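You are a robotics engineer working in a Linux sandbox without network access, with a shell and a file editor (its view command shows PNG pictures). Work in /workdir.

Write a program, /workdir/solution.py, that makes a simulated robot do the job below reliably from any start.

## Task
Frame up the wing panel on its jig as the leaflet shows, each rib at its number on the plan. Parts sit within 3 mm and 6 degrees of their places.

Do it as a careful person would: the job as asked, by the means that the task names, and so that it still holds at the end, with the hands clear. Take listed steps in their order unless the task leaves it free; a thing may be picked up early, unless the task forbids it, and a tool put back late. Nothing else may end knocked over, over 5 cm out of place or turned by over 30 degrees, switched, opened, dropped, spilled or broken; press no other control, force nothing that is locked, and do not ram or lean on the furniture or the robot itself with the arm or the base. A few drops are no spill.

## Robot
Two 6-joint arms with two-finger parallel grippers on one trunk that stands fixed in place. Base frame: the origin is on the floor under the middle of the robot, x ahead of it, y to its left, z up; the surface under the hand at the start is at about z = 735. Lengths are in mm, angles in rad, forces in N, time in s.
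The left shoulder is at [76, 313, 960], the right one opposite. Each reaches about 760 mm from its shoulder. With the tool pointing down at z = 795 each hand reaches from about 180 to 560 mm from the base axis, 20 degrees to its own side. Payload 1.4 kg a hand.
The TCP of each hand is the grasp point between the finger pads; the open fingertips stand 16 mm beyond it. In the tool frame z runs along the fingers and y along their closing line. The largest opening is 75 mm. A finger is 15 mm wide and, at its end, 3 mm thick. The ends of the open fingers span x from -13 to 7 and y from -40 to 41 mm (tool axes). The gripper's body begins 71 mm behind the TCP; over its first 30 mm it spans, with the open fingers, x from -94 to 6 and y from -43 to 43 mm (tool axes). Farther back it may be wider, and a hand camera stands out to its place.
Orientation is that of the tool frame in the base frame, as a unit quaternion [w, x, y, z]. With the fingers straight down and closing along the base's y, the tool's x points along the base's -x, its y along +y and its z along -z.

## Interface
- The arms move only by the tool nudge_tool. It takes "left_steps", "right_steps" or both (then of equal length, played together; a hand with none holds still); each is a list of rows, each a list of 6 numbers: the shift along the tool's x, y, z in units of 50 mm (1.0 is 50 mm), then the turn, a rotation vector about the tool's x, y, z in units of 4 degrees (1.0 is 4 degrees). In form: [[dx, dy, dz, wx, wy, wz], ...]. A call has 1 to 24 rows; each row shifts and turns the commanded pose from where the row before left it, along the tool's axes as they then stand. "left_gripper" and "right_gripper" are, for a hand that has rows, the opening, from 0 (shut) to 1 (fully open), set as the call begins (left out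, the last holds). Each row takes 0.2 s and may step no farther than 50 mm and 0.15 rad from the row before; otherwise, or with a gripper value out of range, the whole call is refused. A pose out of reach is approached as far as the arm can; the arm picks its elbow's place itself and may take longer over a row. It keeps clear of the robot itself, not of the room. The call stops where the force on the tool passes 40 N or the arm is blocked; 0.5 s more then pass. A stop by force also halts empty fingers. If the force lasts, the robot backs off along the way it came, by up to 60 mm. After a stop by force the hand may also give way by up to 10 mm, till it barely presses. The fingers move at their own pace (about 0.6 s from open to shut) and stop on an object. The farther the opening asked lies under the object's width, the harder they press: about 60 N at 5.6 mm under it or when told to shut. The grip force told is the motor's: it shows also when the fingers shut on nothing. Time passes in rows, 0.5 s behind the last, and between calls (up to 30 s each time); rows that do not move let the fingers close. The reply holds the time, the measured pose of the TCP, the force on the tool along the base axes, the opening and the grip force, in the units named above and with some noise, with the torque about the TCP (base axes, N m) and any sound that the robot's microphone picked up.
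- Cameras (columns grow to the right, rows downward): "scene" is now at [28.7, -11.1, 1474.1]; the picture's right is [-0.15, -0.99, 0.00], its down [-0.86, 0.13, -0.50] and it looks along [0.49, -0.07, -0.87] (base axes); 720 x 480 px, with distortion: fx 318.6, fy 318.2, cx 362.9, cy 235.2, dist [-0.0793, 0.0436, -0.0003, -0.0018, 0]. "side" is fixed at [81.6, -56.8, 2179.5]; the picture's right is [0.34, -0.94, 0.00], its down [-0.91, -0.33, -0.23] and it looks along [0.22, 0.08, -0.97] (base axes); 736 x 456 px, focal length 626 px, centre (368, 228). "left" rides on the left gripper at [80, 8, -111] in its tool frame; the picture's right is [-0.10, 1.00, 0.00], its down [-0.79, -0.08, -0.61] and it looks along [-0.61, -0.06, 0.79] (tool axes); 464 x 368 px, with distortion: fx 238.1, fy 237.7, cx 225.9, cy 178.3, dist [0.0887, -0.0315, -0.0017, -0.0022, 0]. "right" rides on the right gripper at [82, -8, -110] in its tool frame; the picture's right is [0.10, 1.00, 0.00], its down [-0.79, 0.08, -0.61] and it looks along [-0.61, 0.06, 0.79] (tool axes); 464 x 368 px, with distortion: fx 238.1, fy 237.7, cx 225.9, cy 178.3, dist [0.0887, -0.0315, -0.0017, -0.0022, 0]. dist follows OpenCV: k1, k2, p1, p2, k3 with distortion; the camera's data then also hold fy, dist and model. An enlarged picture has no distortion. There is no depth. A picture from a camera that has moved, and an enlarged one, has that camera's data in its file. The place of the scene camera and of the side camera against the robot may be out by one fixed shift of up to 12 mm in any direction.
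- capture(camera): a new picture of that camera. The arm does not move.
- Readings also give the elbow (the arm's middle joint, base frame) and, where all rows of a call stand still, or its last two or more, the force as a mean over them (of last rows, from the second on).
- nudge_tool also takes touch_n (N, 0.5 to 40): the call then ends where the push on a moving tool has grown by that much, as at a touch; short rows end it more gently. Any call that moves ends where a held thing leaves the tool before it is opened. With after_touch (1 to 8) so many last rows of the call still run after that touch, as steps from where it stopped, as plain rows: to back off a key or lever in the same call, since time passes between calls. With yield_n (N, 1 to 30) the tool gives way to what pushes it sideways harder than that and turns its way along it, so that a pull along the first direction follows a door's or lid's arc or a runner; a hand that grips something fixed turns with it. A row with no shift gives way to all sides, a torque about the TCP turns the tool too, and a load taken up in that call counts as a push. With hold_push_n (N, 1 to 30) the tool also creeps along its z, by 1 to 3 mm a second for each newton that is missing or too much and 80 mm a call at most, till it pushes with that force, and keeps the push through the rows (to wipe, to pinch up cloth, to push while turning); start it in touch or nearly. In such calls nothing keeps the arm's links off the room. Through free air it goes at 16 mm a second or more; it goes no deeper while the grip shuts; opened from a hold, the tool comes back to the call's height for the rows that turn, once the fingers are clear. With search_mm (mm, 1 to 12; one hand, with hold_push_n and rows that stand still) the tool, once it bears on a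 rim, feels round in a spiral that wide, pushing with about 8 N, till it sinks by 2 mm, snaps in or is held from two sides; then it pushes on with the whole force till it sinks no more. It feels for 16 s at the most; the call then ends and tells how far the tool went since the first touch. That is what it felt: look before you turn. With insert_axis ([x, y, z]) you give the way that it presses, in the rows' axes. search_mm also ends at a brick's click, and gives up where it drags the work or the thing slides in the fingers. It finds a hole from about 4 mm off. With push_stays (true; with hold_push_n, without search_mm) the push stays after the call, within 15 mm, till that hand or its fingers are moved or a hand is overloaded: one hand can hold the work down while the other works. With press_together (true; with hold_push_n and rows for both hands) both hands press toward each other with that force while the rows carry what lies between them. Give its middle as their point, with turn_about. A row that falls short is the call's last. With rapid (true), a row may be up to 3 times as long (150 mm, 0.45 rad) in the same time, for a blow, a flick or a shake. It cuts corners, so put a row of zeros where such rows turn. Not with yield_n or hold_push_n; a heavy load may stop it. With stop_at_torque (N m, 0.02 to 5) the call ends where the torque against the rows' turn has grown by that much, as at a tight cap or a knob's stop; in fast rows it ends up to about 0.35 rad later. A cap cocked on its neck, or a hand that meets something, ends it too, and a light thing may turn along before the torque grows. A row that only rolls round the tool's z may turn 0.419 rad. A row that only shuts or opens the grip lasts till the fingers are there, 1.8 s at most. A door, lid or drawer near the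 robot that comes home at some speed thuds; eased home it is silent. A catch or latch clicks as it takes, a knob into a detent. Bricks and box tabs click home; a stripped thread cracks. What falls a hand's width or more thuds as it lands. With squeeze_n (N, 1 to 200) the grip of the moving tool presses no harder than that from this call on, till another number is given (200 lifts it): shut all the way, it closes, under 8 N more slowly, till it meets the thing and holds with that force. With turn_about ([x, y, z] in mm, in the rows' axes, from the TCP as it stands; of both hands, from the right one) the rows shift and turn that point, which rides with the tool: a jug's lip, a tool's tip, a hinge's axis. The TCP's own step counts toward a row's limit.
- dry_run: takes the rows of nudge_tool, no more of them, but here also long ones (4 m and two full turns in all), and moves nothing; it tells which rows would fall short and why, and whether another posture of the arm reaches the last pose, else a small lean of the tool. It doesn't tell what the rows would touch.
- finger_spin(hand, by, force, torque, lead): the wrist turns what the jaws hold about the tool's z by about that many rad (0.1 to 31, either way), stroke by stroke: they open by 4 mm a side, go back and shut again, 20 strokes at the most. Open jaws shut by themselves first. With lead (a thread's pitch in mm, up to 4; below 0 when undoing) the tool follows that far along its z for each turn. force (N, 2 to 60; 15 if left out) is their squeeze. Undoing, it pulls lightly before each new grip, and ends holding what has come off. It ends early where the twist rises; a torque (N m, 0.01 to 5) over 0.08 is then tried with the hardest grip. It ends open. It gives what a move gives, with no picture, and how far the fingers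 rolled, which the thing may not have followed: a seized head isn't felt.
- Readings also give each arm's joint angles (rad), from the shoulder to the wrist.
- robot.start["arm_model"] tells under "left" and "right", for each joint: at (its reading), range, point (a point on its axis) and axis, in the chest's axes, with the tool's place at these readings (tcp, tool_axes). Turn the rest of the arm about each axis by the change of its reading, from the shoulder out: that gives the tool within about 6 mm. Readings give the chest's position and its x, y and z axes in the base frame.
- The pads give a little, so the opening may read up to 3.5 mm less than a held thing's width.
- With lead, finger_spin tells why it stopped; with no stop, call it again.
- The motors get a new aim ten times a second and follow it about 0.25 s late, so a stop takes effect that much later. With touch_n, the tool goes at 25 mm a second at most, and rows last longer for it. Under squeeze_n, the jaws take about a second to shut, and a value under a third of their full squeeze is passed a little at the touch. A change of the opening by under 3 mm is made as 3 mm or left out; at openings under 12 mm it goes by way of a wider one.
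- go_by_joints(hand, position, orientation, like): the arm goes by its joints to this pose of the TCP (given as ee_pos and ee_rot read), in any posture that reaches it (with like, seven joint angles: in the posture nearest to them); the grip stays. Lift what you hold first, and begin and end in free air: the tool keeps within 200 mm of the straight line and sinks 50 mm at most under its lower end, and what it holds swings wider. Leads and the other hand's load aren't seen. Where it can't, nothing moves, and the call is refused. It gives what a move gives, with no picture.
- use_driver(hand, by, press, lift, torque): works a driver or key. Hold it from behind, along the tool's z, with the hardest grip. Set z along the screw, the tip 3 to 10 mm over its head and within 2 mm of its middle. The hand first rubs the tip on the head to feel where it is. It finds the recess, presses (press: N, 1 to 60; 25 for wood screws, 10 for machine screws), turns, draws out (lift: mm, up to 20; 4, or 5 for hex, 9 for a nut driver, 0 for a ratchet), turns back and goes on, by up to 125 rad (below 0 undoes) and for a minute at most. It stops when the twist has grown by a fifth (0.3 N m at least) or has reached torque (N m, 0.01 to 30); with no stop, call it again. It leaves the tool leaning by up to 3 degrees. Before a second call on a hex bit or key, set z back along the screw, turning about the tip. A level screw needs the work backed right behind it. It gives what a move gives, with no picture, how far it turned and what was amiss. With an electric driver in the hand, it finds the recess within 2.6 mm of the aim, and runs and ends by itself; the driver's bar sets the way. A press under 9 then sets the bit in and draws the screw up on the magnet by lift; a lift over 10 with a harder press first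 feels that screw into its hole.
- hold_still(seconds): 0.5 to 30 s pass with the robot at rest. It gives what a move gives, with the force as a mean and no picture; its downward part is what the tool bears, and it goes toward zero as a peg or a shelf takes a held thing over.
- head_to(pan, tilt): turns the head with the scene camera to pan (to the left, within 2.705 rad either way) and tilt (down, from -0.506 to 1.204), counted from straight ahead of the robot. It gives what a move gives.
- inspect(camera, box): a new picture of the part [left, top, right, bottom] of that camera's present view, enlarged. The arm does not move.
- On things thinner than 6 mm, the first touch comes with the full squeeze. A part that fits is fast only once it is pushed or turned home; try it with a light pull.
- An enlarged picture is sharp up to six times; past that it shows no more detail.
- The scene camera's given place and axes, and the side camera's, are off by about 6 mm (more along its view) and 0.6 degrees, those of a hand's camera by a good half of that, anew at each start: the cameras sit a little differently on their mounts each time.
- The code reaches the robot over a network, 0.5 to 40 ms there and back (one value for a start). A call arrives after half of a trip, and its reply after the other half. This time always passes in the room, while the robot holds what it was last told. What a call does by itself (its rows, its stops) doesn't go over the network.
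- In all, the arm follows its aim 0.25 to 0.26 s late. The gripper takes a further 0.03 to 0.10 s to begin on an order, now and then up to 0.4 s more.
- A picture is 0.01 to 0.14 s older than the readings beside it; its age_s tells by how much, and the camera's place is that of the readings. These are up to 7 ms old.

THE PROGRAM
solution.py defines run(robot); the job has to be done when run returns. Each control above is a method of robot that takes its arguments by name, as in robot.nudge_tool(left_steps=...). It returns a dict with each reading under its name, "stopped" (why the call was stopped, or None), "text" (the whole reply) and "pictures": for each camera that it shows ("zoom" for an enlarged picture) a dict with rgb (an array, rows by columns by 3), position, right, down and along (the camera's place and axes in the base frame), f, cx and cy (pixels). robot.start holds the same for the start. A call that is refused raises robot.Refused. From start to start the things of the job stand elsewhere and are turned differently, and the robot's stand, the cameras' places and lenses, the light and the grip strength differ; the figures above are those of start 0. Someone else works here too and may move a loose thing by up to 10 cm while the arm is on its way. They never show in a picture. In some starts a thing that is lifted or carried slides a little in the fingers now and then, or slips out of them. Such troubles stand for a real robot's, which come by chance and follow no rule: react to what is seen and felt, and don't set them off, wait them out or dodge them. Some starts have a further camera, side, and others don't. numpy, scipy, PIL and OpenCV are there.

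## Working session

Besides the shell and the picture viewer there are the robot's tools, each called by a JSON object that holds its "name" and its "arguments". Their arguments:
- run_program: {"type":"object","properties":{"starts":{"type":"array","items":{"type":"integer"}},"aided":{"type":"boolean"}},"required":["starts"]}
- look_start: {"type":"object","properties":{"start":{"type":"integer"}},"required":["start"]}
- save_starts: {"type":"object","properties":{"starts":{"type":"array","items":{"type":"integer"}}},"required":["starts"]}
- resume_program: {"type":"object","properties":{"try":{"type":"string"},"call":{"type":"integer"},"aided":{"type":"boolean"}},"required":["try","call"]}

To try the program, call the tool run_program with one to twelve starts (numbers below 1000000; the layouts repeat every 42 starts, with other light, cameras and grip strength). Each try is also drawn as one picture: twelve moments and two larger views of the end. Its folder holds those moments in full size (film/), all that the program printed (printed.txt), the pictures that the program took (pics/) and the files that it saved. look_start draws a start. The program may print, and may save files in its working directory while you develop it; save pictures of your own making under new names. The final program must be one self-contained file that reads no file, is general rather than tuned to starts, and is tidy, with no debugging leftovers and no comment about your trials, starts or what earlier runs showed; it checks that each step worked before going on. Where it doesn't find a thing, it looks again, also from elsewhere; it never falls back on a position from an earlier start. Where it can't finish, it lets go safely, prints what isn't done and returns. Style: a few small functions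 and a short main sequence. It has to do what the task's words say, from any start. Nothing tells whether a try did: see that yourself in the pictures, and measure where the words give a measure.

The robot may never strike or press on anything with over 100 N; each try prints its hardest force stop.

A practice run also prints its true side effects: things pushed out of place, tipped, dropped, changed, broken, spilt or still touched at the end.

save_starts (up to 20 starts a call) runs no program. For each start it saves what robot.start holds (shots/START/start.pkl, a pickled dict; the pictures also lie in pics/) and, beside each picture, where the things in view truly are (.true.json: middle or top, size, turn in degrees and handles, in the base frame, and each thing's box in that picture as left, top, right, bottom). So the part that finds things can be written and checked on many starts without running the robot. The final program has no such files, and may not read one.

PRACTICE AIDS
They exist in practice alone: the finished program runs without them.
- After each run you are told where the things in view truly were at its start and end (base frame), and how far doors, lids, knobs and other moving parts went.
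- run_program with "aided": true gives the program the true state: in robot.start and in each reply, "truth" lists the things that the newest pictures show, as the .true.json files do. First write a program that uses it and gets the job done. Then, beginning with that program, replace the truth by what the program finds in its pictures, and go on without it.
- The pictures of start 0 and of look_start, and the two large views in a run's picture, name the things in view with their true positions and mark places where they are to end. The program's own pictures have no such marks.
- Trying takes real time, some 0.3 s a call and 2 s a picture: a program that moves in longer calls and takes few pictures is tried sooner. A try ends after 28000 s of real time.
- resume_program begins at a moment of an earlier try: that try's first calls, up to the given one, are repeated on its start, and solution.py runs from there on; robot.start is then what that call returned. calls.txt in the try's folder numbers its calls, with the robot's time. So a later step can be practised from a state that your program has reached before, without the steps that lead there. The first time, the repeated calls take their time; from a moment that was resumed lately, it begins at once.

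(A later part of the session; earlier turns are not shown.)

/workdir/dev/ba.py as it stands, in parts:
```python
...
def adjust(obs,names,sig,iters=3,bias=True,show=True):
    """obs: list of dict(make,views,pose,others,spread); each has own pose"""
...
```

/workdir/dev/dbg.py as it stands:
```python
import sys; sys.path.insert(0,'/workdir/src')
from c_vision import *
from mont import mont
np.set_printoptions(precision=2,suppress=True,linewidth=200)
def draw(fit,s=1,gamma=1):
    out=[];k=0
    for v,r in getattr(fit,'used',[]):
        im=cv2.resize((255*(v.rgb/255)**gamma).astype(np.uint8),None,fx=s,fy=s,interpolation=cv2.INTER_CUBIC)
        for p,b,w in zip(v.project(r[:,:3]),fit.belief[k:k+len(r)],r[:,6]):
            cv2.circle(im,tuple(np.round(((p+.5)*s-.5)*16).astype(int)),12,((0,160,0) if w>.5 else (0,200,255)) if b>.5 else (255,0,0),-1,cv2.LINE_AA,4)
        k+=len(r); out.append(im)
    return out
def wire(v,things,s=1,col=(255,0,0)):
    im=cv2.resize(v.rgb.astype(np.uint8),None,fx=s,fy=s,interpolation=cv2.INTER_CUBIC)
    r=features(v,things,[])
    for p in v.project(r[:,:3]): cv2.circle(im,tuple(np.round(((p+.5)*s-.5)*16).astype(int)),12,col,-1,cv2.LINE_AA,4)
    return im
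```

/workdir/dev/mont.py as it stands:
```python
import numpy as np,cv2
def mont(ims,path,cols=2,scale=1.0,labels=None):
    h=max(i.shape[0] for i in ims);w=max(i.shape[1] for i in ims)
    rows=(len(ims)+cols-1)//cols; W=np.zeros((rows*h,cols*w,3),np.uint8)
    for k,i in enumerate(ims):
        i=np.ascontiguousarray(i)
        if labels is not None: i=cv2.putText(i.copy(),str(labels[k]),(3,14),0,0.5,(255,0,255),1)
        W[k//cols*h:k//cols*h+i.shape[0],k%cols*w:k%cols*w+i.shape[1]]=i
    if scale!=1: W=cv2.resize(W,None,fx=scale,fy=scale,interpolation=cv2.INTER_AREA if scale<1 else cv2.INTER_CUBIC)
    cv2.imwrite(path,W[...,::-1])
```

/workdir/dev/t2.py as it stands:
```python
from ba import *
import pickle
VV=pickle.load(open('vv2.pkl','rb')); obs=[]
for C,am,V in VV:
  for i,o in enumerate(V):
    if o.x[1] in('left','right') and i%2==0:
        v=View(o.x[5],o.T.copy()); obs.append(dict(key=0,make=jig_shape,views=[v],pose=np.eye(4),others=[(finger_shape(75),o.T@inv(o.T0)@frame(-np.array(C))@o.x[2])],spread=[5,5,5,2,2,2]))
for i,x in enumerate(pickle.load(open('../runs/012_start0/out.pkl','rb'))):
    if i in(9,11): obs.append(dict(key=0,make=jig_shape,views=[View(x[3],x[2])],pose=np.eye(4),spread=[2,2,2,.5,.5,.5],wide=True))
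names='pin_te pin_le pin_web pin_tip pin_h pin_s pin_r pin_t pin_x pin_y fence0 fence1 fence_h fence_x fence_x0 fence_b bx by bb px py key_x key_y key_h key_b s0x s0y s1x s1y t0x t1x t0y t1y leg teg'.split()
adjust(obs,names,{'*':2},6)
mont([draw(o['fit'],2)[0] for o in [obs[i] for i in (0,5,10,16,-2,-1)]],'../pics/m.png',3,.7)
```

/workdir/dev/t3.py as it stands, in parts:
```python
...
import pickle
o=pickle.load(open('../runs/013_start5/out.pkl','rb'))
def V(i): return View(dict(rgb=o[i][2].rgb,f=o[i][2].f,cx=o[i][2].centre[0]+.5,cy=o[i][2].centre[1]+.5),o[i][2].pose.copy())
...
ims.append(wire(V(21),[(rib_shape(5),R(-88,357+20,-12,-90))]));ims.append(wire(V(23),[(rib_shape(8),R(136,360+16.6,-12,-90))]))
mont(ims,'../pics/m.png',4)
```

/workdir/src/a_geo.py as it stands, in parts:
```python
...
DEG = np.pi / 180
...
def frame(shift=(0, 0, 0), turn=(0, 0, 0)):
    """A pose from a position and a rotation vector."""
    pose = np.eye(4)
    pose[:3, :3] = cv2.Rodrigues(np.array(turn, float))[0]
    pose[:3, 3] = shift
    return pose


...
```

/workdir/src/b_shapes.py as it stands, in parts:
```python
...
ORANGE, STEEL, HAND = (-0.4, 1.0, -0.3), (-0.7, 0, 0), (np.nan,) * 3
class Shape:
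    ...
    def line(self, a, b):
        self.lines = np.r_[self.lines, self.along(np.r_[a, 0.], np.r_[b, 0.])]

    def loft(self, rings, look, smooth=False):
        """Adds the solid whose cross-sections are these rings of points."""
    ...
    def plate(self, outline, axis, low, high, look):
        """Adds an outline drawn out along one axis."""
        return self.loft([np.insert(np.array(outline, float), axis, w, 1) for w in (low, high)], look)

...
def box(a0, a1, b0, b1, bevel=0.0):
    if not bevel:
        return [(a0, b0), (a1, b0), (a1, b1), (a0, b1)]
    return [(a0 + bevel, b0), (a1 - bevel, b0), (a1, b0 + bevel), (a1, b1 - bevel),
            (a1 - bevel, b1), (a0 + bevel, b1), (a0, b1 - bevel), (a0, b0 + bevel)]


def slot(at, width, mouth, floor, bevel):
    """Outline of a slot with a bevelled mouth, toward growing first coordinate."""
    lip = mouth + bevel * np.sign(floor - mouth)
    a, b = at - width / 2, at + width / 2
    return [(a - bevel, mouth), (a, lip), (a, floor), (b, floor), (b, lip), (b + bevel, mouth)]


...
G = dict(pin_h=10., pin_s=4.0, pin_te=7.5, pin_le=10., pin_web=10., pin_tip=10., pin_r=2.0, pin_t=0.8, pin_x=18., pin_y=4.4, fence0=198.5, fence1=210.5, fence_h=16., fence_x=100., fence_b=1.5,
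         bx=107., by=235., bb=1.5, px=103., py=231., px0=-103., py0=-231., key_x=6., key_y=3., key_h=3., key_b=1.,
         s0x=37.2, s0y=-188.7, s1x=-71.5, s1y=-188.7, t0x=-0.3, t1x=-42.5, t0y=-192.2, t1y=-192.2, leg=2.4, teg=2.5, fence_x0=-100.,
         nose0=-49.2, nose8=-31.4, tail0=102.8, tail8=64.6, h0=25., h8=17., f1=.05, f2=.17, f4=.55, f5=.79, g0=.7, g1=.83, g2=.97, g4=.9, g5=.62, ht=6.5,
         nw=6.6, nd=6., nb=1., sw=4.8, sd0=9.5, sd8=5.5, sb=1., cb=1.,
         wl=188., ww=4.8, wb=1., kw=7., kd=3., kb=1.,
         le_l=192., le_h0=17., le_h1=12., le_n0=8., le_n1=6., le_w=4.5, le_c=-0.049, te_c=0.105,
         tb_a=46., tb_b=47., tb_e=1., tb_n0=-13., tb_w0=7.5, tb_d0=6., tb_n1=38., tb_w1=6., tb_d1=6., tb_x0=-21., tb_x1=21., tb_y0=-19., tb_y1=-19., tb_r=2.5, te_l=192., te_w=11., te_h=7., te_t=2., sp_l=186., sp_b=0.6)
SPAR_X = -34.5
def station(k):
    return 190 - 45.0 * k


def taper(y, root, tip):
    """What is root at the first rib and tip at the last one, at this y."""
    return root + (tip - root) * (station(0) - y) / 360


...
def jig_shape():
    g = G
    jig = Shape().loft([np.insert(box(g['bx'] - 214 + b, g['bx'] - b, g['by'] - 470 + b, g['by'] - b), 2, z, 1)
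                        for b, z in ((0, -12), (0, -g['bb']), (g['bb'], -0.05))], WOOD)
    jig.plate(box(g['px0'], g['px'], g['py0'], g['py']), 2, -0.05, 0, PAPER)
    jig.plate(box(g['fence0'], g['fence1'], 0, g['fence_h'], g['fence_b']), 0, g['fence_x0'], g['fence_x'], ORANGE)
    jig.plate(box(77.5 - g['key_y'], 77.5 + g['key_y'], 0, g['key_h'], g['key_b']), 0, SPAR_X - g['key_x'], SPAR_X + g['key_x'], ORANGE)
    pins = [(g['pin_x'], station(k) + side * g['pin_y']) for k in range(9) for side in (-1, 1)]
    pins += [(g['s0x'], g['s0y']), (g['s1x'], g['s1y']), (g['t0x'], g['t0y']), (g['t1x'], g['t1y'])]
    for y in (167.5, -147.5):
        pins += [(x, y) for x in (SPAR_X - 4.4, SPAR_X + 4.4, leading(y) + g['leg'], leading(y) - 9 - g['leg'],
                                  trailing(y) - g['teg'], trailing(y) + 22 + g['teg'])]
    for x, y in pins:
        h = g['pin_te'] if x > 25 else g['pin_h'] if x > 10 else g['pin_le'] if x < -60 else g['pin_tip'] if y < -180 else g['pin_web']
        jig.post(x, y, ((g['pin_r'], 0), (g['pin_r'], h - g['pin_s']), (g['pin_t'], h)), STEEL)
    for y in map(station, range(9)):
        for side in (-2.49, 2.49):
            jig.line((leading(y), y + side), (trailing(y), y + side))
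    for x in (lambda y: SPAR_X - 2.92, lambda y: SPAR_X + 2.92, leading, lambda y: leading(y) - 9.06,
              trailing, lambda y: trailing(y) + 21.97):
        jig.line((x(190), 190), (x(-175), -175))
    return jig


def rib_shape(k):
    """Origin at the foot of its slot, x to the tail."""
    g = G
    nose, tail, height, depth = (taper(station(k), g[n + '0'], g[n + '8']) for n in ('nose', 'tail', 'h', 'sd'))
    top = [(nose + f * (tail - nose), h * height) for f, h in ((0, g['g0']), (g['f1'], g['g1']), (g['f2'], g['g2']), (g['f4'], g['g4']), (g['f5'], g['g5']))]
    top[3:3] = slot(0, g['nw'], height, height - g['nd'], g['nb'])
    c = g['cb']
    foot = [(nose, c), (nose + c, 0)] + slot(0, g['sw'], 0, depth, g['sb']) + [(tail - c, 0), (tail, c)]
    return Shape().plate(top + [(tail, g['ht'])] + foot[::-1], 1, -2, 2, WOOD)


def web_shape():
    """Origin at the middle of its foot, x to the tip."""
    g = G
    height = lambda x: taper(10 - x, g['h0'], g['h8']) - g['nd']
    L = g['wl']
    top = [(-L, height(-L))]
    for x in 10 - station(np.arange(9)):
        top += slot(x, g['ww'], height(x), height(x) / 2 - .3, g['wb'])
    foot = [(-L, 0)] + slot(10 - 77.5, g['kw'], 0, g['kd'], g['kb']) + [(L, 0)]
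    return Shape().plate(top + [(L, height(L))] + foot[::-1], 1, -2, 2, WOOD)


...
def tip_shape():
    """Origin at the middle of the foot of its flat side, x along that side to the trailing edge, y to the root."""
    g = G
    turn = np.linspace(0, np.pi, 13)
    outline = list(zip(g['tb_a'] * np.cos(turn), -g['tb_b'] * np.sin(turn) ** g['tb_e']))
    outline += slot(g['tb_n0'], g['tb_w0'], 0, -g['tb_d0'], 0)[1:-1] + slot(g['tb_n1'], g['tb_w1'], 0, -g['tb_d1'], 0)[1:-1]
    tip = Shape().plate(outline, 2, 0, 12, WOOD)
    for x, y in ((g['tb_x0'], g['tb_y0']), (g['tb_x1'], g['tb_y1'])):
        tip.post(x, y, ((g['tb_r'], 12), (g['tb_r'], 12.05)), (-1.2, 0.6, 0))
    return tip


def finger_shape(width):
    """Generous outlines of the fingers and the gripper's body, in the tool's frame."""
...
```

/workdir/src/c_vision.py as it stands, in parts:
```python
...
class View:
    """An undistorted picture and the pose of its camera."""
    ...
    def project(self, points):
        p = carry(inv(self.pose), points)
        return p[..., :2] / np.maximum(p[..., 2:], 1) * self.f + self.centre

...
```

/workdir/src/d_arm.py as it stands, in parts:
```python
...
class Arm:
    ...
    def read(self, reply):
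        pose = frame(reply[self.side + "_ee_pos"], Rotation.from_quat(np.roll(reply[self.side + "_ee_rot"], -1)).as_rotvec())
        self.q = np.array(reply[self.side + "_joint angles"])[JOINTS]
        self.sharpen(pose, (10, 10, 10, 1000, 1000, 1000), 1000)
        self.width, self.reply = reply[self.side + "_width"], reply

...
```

View /workdir/pics/m.png

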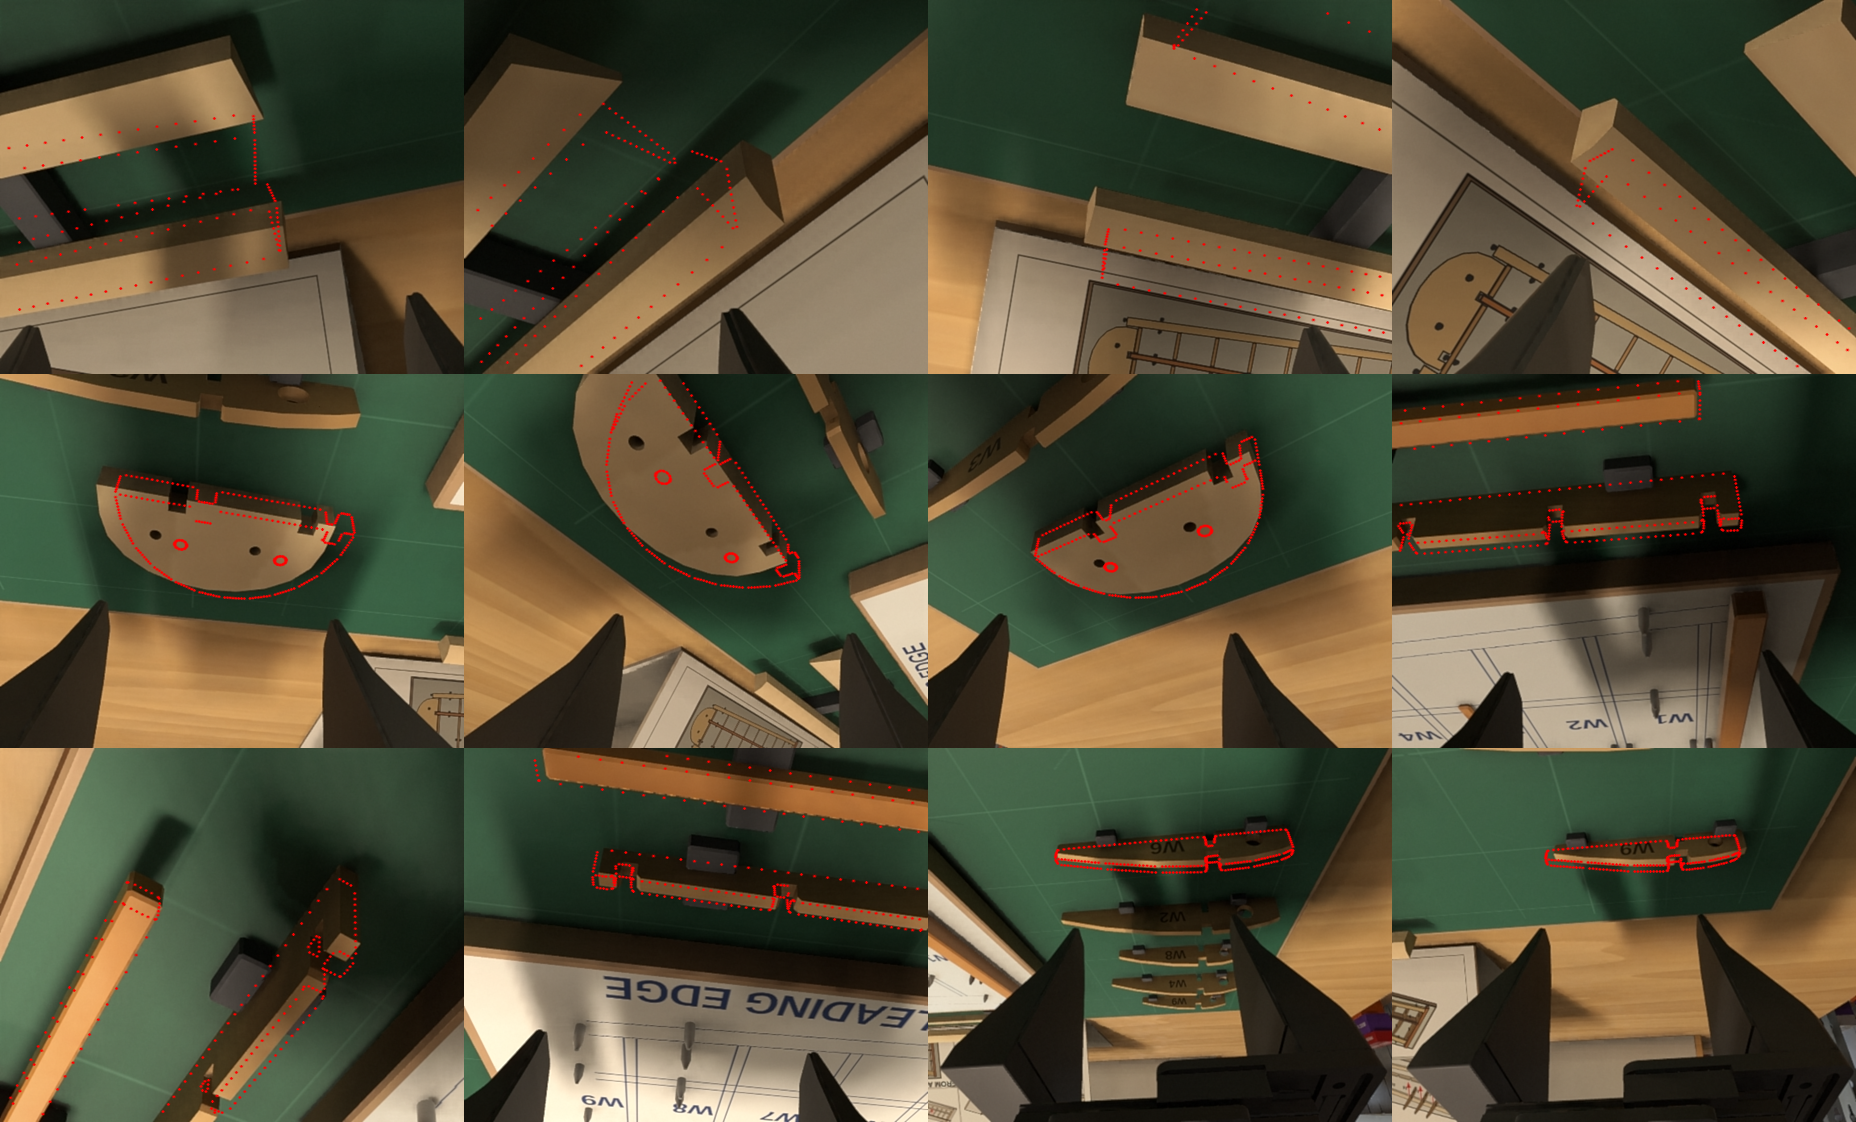

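```bash
cd /workdir/dev; cat > s6.py <<'E'
from dbg import *
import pickle
o=pickle.load(open('../runs/013_start5/out.pkl','rb')); p=pickle.load(open('../runs/012_start0/out.pkl','rb'))
def R(v,org,du,dv,nu,nv,s):
    u,w=np.meshgrid(np.arange(nu*s),np.arange(nv*s))
    uv=v.project(np.array(org)+u[...,None]*np.array(du)/s+w[...,None]*np.array(dv)/s).astype(np.float32)
    im=(255*(np.clip(cv2.remap(v.rgb,uv,None,cv2.INTER_CUBIC),0,255)/255.)**.7).astype(np.uint8)
    for k in range(0,nu,10): cv2.line(im,(k*s,0),(k*s,8),(255,0,0)); cv2.putText(im,str(k),(k*s+2,18),0,.4,(255,0,0))
    for k in range(0,nv,10): cv2.line(im,(0,k*s),(8,k*s),(255,0,0))
    return im
mont([R(v,[110,-375,0],[0,1,0],[1,0,0],115,65,8) for v in (o[38][2],View(p[20][3],p[20][2]),View(p[23][3],p[23][2]),o[40][2])],'../pics/m.png',2)
E
python s6.py
```

```text
(no output)
```

View /workdir/pics/m.png

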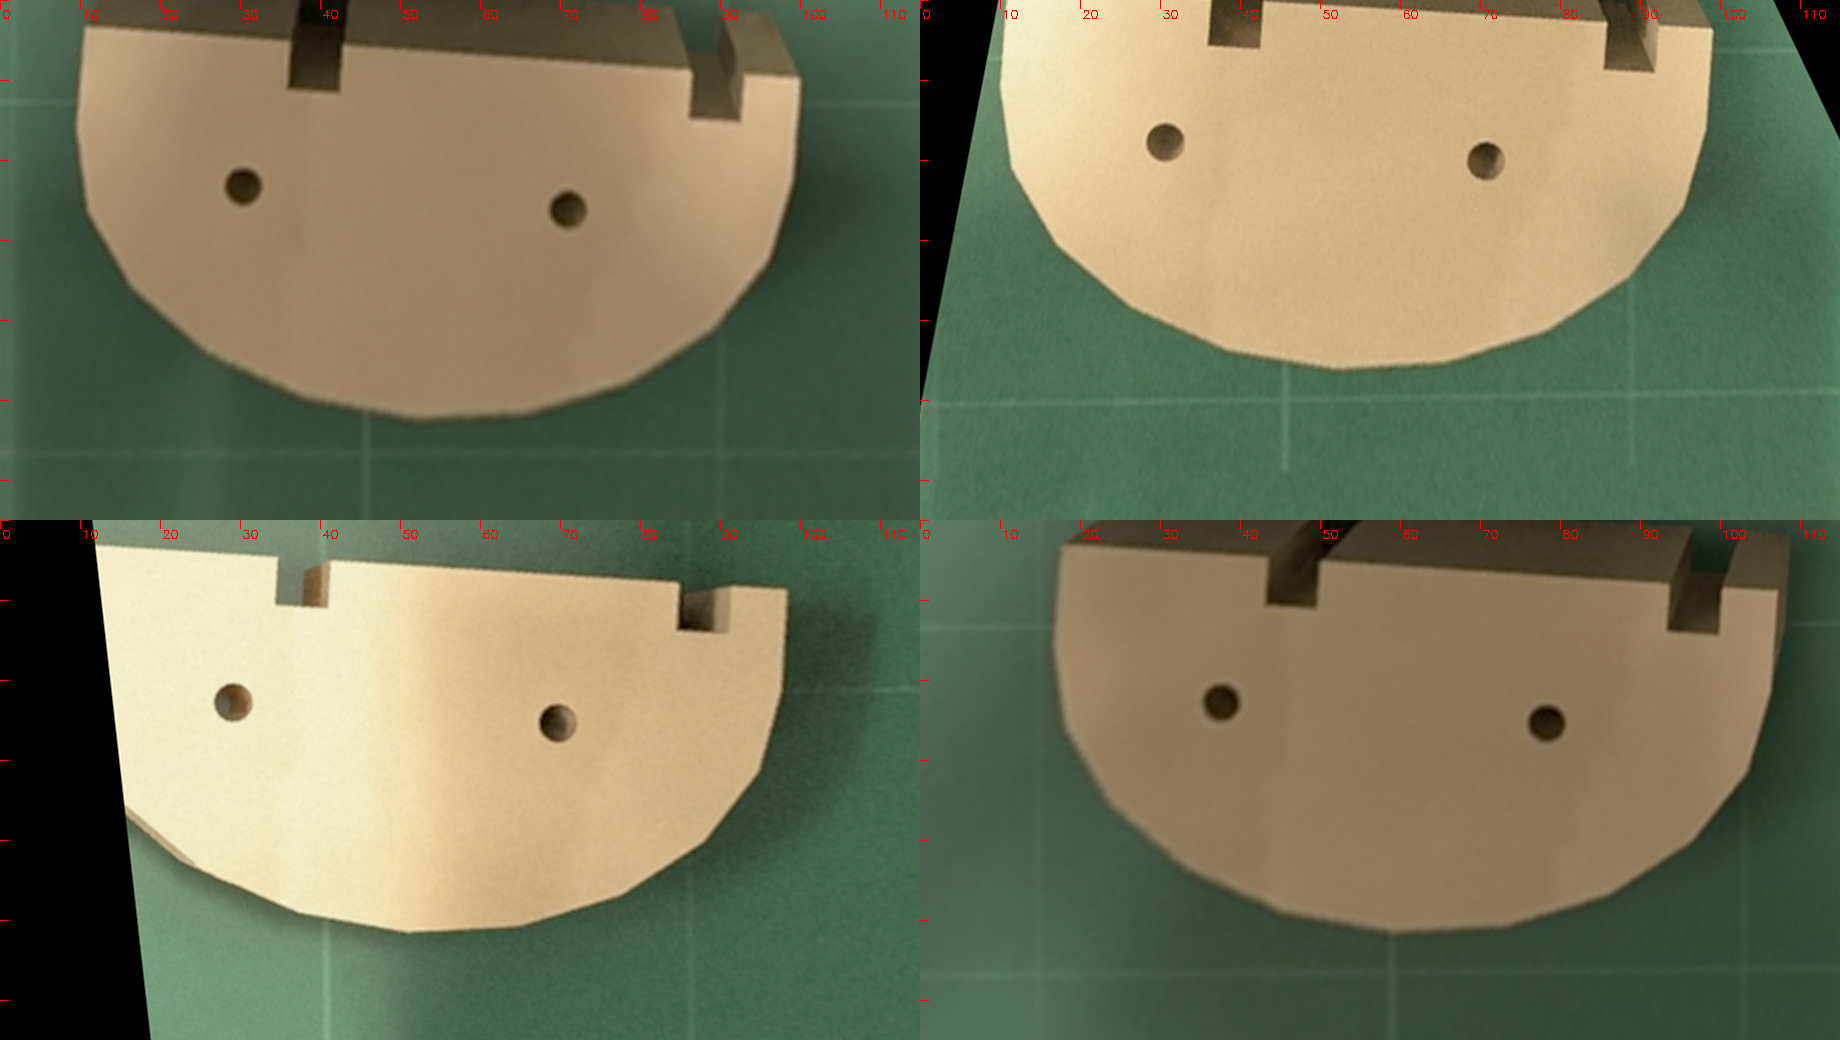

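```bash
cd /workdir/src; python - <<'E'
s=open('b_shapes.py').read()
s=s.replace("""    turn = np.linspace(0, np.pi, 13)
    outline = list(zip(g['tb_a'] * np.cos(turn), -g['tb_b'] * np.sin(turn) ** g['tb_e']))
""","""    turn = np.linspace(0, np.pi, 11)
    outline = [(g['tb_a'], 0), *zip(g['tb_a'] * np.cos(turn), -g['tb_e'] - g['tb_b'] * np.sin(turn)), (-g['tb_a'], 0)]
""")
s=s.replace("le_c=-0.049, te_c=0.105","le_c=0.049, te_c=-0.105").replace("te_l=192., te_w=11.","te_l=193.06, te_w=10.94").replace("le_l=192.","le_l=192.2")
s=s.replace("tb_a=46., tb_b=47., tb_e=1., tb_n0=-13., tb_w0=7.5, tb_d0=6., tb_n1=38., tb_w1=6., tb_d1=6., tb_x0=-21., tb_x1=21., tb_y0=-19., tb_y1=-19., tb_r=2.5","tb_a=46.2, tb_b=34., tb_e=13.4, tb_n0=-16.2, tb_w0=6.6, tb_d0=6.3, tb_n1=35.5, tb_w1=6.6, tb_d1=6.3, tb_x0=-24.4, tb_x1=17.64, tb_y0=-19.3, tb_y1=-19.3, tb_r=2.3")
s=s.replace("""    nose, tail, height, depth = (taper(station(k), g[n + '0'], g[n + '8']) for n in ('nose', 'tail', 'h', 'sd'))
""","""    nose, height, depth = (taper(station(k), g[n + '0'], g[n + '8']) for n in ('nose', 'h', 'sd'))
    tail = nose + taper(station(k), 151.86, 96.09)
""")
s=s.replace("top += slot(x, g['ww'], height(x), height(x) / 2 - .3, g['wb'])","top += slot(x, g['ww'], height(x), height(x) * g['wf'] + g['wo'], g['wb'])").replace("wl=188.,","wl=188., wf=.5, wo=-.3, wh=6.,").replace("taper(10 - x, g['h0'], g['h8']) - g['nd']","taper(10 - x, 25, 17) - g['wh']")
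open('b_shapes.py','w').write(s)
E
cd ../dev; cat > t4.py <<'E'
from ba import *
import pickle
o=pickle.load(open('../runs/013_start5/out.pkl','rb')); p=pickle.load(open('../runs/012_start0/out.pkl','rb'))
def V(i): return o[i][2] if i<100 else View(p[i-100][3],p[i-100][2])
def hand(i): return [(finger_shape(o[i][4]),o[i][3])] if i<100 else []
R=lambda x,y,z,a: frame([x,y,z],[0,0,a*DEG])
RIB={0:(-32,-345),1:(-32,352),2:(80,-342),3:(80,354),4:(-88,-340),5:(-88,357),6:(24,-337),7:(24,359),8:(136,360)}
ims=[]
def ob(key,make,i,pose,piv=(0,0,0),sp=(3,3,3,1,1,1)): return dict(key=key,make=make,views=[V(i)],pose=pose,others=hand(i),spread=sp,wide=True,pivot=frame(piv))
def go(obs,names,sig,n=4,show=3):
    adjust(obs,names.split(),sig,n); print(np.array([x['fit'].support for x in obs]))
    for x in obs[:show]: ims.extend(draw(x['fit']))
go([ob(k,lambda k=k:rib_shape(k),i,R(RIB[k][0],RIB[k][1]+26.8-1.26*k,-12,-90)) for k,i in ((5,100),(1,103),(4,117),(0,118),(8,23),(7,22),(6,44),(5,101),(4,119),(5,104),(5,21),(4,43),(2,44),(3,22),(5,102),(5,105))],
 'nose0 nose8 h0 h8 f1 f2 f4 f5 g0 g1 g2 g4 g5 ht nw nd nb sw sd0 sd8 sb cb',{'*':1,**{k:.02 for k in 'f1 f2 f4 f5 g0 g1 g2 g4 g5'.split()}},5,2)
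go([ob(0,web_shape,i,R(-134,10,-12,-90),(10-y,0,0)) for i,y in ((17,165),(108,77),(106,175),(41,-150),(18,130),(20,30),(42,-120),(107,140))],'wl wf wo wh ww wb kw kd kb',{'*':1,'wf':.2},4,2)
go([ob(0,spar_shape,i,R(-166,0,0,-90),(-y,0,0)) for i,y in ((19,180),(113,180),(17,165),(41,-150),(107,140))],'sp_b',{'*':1},3,1)
go([ob(0,tip_shape,i,R(117,-319,-12,86),(0,-20,6),(5,5,4,1,1,2)) for i in (38,120,123,39,40,121,122)],'tb_a tb_b tb_e tb_n0 tb_w0 tb_d0 tb_n1 tb_w1 tb_d1 tb_y0 tb_y1 tb_r tb_x0 tb_x1',{'*':1,'tb_a':.05},5,2)
go([ob(0,le_shape,i,R(187,6,0,-90),(6-y,0,0)) for i,y in ((13,180),(15,180),(36,-180),(34,-180),(14,180),(16,180),(35,-170),(37,-170))],'le_h0 le_h1 le_n0 le_n1 le_c',{'*':2,'le_c':.02},5,3)
go([ob(0,te_shape,i,R(141,6,0,-90),(6-y,0,0)) for i,y in ((15,180),(34,-180),(13,180),(14,180),(16,180),(35,-170),(37,-170))],'te_h te_t te_c',{'*':2,'te_c':.02},4,2)
mont(ims,'../pics/m.png',4)
E
python t4.py; sed -i "s/bx by bb px py/bx by bb px py px0 py0/" t2.py; sed -i "s/^names=/o=pickle.load(open('..\/runs\/013_start5\/out.pkl','rb')); obs=obs[::2]+obs[-2:]+[dict(key=0,make=jig_shape,views=[o[i][2]],pose=np.eye(4),others=[(finger_shape(o[i][4]),o[i][3])],spread=[3,3,3,1,1,1],wide=True) for i in (0,1,2,3,4,5,6,7,10,11,12,24,25,26,27,28,29,30,31)]\nnames=/; s/^mont.*//" t2.py; python t2.py | tail -2
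```

```text
rms,support [0.44 0.82] bias [-0.18 -0.18  0.  ]
rms,support [0.33 0.84] bias [-0.18 -0.15  0.  ]
rms,support [0.31 0.84] bias [-0.15 -0.16  0.  ]
rms,support [0.31 0.84] bias [-0.14 -0.16  0.  ]
rms,support [0.3  0.84] bias [-0.14 -0.15  0.  ]
nose0=-48.96(0.19), nose8=-31.23(0.15), h0=24.52(0.15), h8=17.50(0.17), f1=0.05(0.01), f2=0.17(0.00), f4=0.55(0.01), f5=0.80(0.01), g0=0.71(0.01), g1=0.83(0.01), g2=0.98(0.00), g4=0.91(0.01), g5=0.64(0.01), ht=6.63(0.10), nw=6.45(0.04), nd=5.82(0.05), nb=1.03(0.05), sw=4.56(0.05), sd0=9.43(0.19), sd8=5.55(0.17), sb=1.27(0.07), cb=1.01(0.12)
[0.83 0.86 0.85 0.83 0.83 0.83 0.85 0.83 0.81 0.88 0.85 0.85 0.81 0.8  0.84 0.83]
rms,support [0.37 0.84] bias [-0.26 -0.04  0.  ]
rms,support [0.27 0.86] bias [-0.24 -0.06  0.  ]
rms,support [0.27 0.86] bias [-0.23 -0.08  0.  ]
rms,support [0.27 0.86] bias [-0.24 -0.08  0.  ]
wl=188.00(0.05), wf=0.50(0.02), wo=-0.40(0.28), wh=6.13(0.13), ww=4.51(0.04), wb=1.26(0.04), kw=6.61(0.13), kd=3.40(0.10), kb=1.07(0.15)
[0.85 0.85 0.85 0.87 0.87 0.89 0.87 0.82]
rms,support [0.28 0.89] bias [ 0.1  -0.36  0.  ]
rms,support [0.26 0.88] bias [ 0.08 -0.22  0.  ]
rms,support [0.25 0.88] bias [ 0.1  -0.17  0.  ]
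sp_b=0.76(0.07)
[0.85 0.9  0.9  0.9  0.86]
rms,support [0.41 0.85] bias [0.   0.27 0.  ]
rms,support [0.33 0.85] bias [-0.21  0.06  0.  ]
rms,support [0.29 0.87] bias [-0.39 -0.11  0.  ]
rms,support [0.29 0.88] bias [-0.44 -0.14  0.  ]
rms,support [0.29 0.88] bias [-0.47 -0.15  0.  ]
tb_a=46.21(0.05), tb_b=33.98(0.16), tb_e=13.01(0.16), tb_n0=-16.42(0.06), tb_w0=7.04(0.06), tb_d0=6.22(0.04), tb_n1=35.66(0.06), tb_w1=7.02(0.05), tb_d1=6.23(0.04), tb_y0=-18.96(0.06), tb_y1=-18.98(0.06), tb_r=2.60(0.02), tb_x0=-24.40(0.06), tb_x1=17.61(0.06)
[0.9  0.89 0.78 0.89 0.89 0.9  0.88]
rms,support [0.4 0.7] bias [-0.5  -0.07  0.  ]
rms,support [0.33 0.72] bias [-0.44  0.29  0.  ]
rms,support [0.32 0.72] bias [-0.44  0.27  0.  ]
rms,support [0.32 0.72] bias [-0.49  0.29  0.  ]
rms,support [0.31 0.72] bias [-0.33  0.38  0.  ]
le_h0=17.79(0.32), le_h1=13.55(0.34), le_n0=9.43(0.19), le_n1=6.86(0.19), le_c=0.06(0.01)
[0.8  0.69 0.46 0.69 0.81 0.82 0.77 0.68]
rms,support [0.15 0.86] bias [-0.23  0.09  0.  ]
rms,support [0.17 0.86] bias [-0.35  0.02  0.  ]
rms,support [0.19 0.87] bias [-0.37 -0.01  0.  ]
rms,support [0.18 0.87] bias [-0.36 -0.03  0.  ]
te_h=7.38(0.17), te_t=2.06(0.18), te_c=-0.10(0.01)
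[0.83 0.87 0.88 0.88 0.9  0.9  0.8 ]
rms,support [0.368 0.836] bias [-0.382 -0.241 -0.124]
pin_te=6.96(0.09), pin_le=9.89(0.12), pin_web=8.93(0.07), pin_tip=7.64(0.15), pin_h=9.93(0.06), pin_s=3.43(0.07), pin_r=2.12(0.01), pin_t=1.14(0.03), pin_x=17.69(0.01), pin_y=4.28(0.01), fence0=198.56(0.06), fence1=209.26(0.07), fence_h=12.26(0.14), fence_x=97.42(0.17), fence_x0=-100.71(0.08), fence_b=0.97(0.11), bx=107.85(0.04), by=234.98(0.04), bb=1.24(0.07), px=106.78(0.07), py=230.20(0.06), px0=-103.62(0.06), py0=-230.26(0.09), key_x=5.35(0.06), key_y=2.88(0.09), key_h=3.06(0.18), key_b=1.30(0.25), s0x=36.77(0.07), s0y=-188.65(0.06), s1x=-71.39(0.08), s1y=-188.57(0.08), t0x=-0.28(0.06), t1x=-42.34(0.05), t0y=-192.07(0.07), t1y=-192.03(0.06), leg=2.37(0.03), teg=2.37(0.03)
```

View /workdir/pics/m.png

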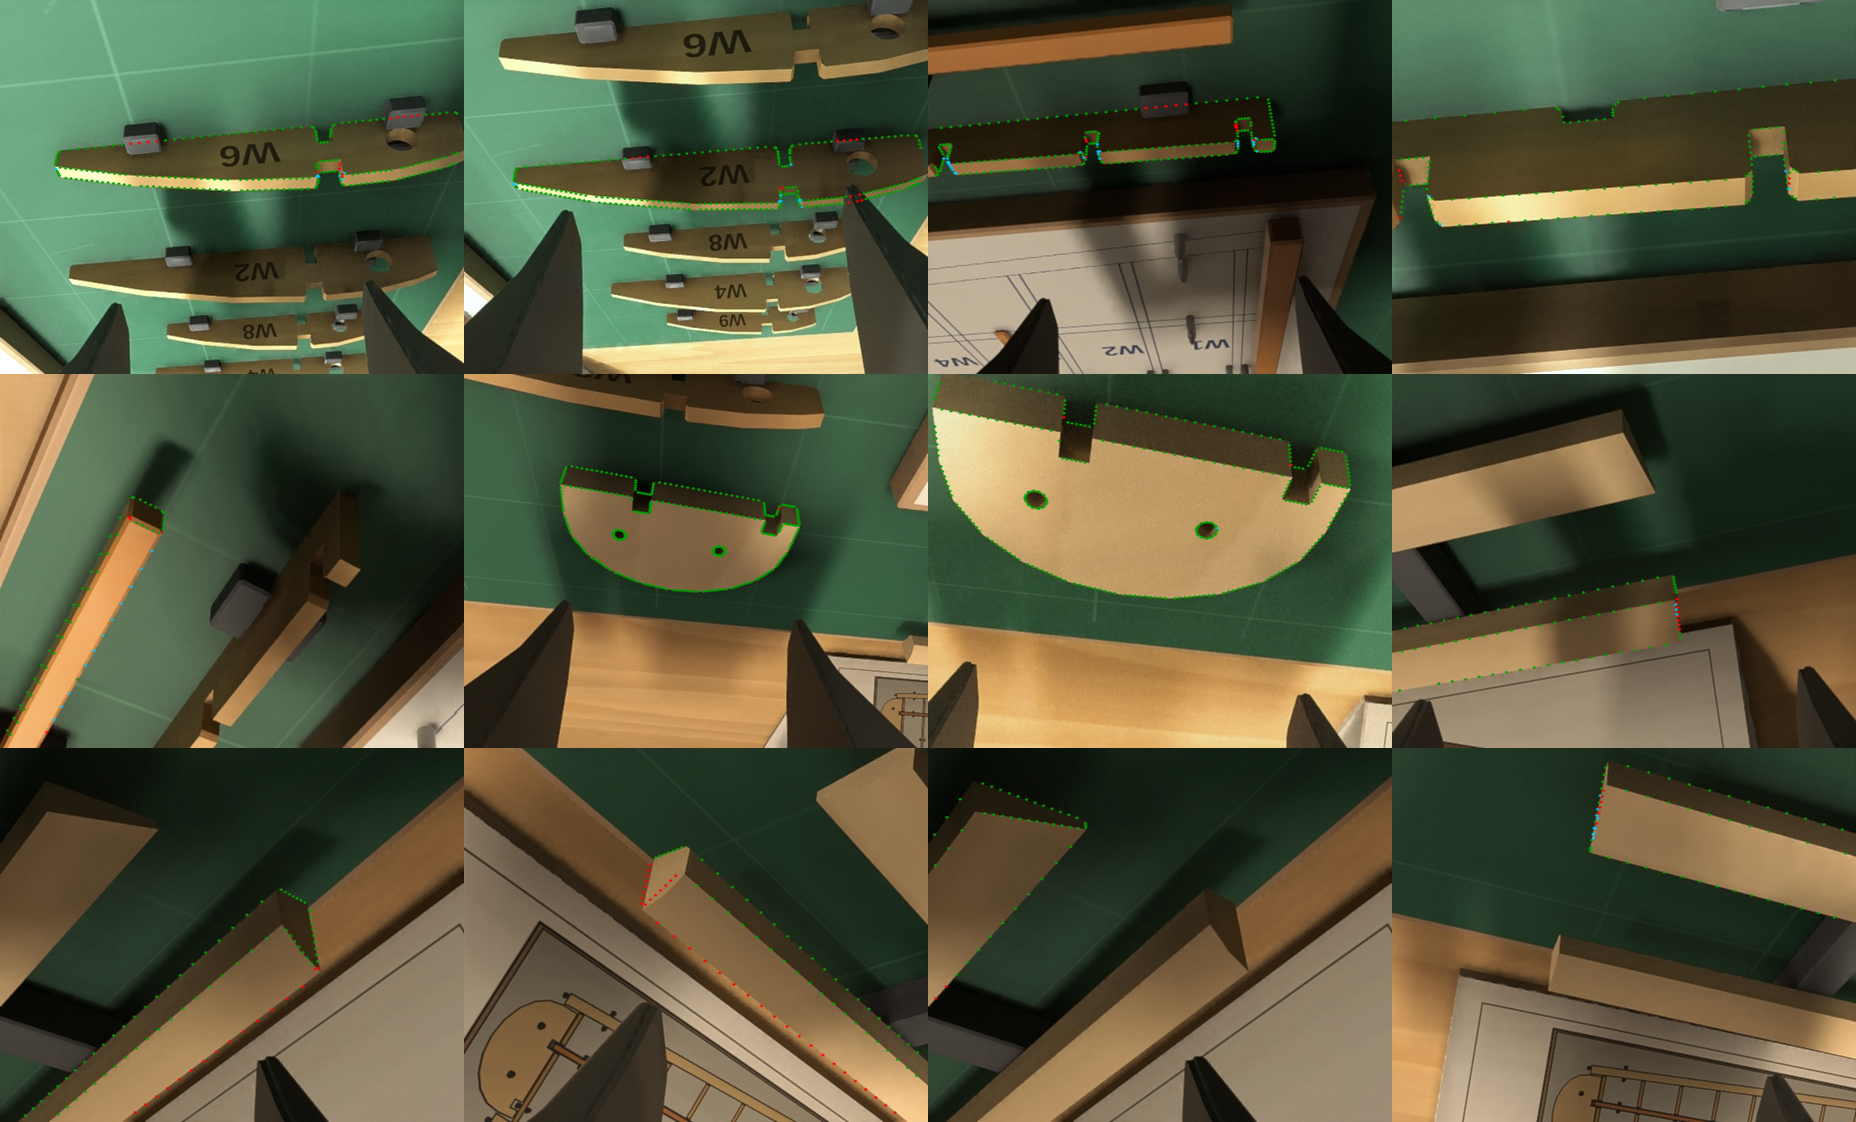

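```bash
cd /workdir/src; python - <<'E'
import re
s=open('b_shapes.py').read()
def setg(**k):
    global s
    for n,v in k.items():
        s,c=re.subn(r'(?<![a-z_0-9])%s=[-0-9.]+'%n,'%s=%s'%(n,v),s,1); assert c==1,n
setg(nose0=-49.05,nose8=-31.3,h0=24.6,h8=17.4,f5=.8,g0=.71,g2=.98,g4=.91,g5=.64,ht=6.65,nw=6.5,nd=5.9,sw=4.6,sd0=9.45,sd8=5.6,sb=1.25,wo=-.35,ww=4.6,wb=1.25,kw=6.6,kd=3.4,sp_b=.75,
 tb_e=13.,tb_n0=-16.45,tb_w0=7.,tb_w1=7.,tb_d0=6.2,tb_d1=6.2,tb_n1=35.65,tb_y0=-19.,tb_y1=-19.,tb_r=2.6,le_h0=17.45,le_h1=12.6,le_n0=9.3,le_n1=6.7,te_h=7.15,
 pin_te=7.,pin_le=10.,pin_web=9.,pin_tip=7.8,pin_s=3.6,pin_t=.9,pin_x=17.7,pin_y=4.3,fence1=209.3,fence_h=12.3,fence_x=97.4,fence_x0=-100.7,fence_b=1.,key_x=5.5,s0x=36.75,s0y=-188.6,s1x=-71.4,s1y=-188.6,t1x=-42.35,t0y=-192.05,t1y=-192.05,leg=2.35,teg=2.35,py=230.2,py0=-230.2)
s=s.replace("taper(10 - x, 25, 17) - g['wh']","taper(10 - x, 18.7, 11.4)")
s=s.replace("g['bx'] - 214 + b","g['bx0'] + b").replace("bx=107.,","bx=107., bx0=-107., fence_h0=13.,")
s=s.replace("""    jig.plate(box(g['fence0'], g['fence1'], 0, g['fence_h'], g['fence_b']), 0, g['fence_x0'], g['fence_x'], ORANGE)
""","""    jig.loft([np.insert(box(g['fence0'], g['fence1'], 0, h, g['fence_b']), 0, x, 1) for x, h in ((g['fence_x0'], g['fence_h0']), (g['fence_x'], g['fence_h']))], ORANGE)
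""")
open('b_shapes.py','w').write(s)
E
cd ../dev; cat > t5.py <<'E'
from ba import *
import pickle
o=pickle.load(open('../runs/013_start5/out.pkl','rb')); p=pickle.load(open('../runs/012_start0/out.pkl','rb'))
obs=[dict(key=0,make=jig_shape,views=[o[i][2]],pose=np.eye(4),others=[(finger_shape(o[i][4]),o[i][3])],spread=[3,3,3,1,1,1],wide=True) for i in (10,11,12,17,41,16,0,1,2,3,4,5,6,7,24,25,26,27,28,29,30,31,20,18,42)]
VV=pickle.load(open('vv2.pkl','rb'))
for C,am,V in VV:
  for i,x in enumerate(V):
    if x.x[1] in('left','right') and i%3==0: obs.append(dict(key=0,make=jig_shape,views=[View(x.x[5],x.T.copy())],pose=np.eye(4),others=[(finger_shape(75),x.T@inv(x.T0)@frame(-np.array(C))@x.x[2])],spread=[5,5,5,2,2,2]))
G.update(fence_h=16,fence_h0=16,fence1=208.5)
adjust(obs,'fence0 fence1 fence_h fence_h0 fence_x fence_x0 fence_b bx bx0 by bb px py px0 py0'.split(),{'*':3},6)
mont([draw(x['fit'],2,.7)[0] for x in obs[:6]],'../pics/m.png',3,.7)
E
python t5.py | tail -2
```

```text
rms,support [0.302 0.846] bias [-0.217 -0.075 -0.248]
fence0=198.54(0.05), fence1=209.45(0.06), fence_h=11.78(0.14), fence_h0=12.47(0.12), fence_x=97.95(0.12), fence_x0=-100.75(0.06), fence_b=0.85(0.09), bx=107.86(0.06), bx0=-106.23(0.03), by=235.01(0.04), bb=1.20(0.05), px=106.84(0.06), py=230.10(0.05), px0=-103.45(0.04), py0=-230.19(0.08)<stdin>:6: DeprecationWarning: 'count' is passed as positional argument
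```

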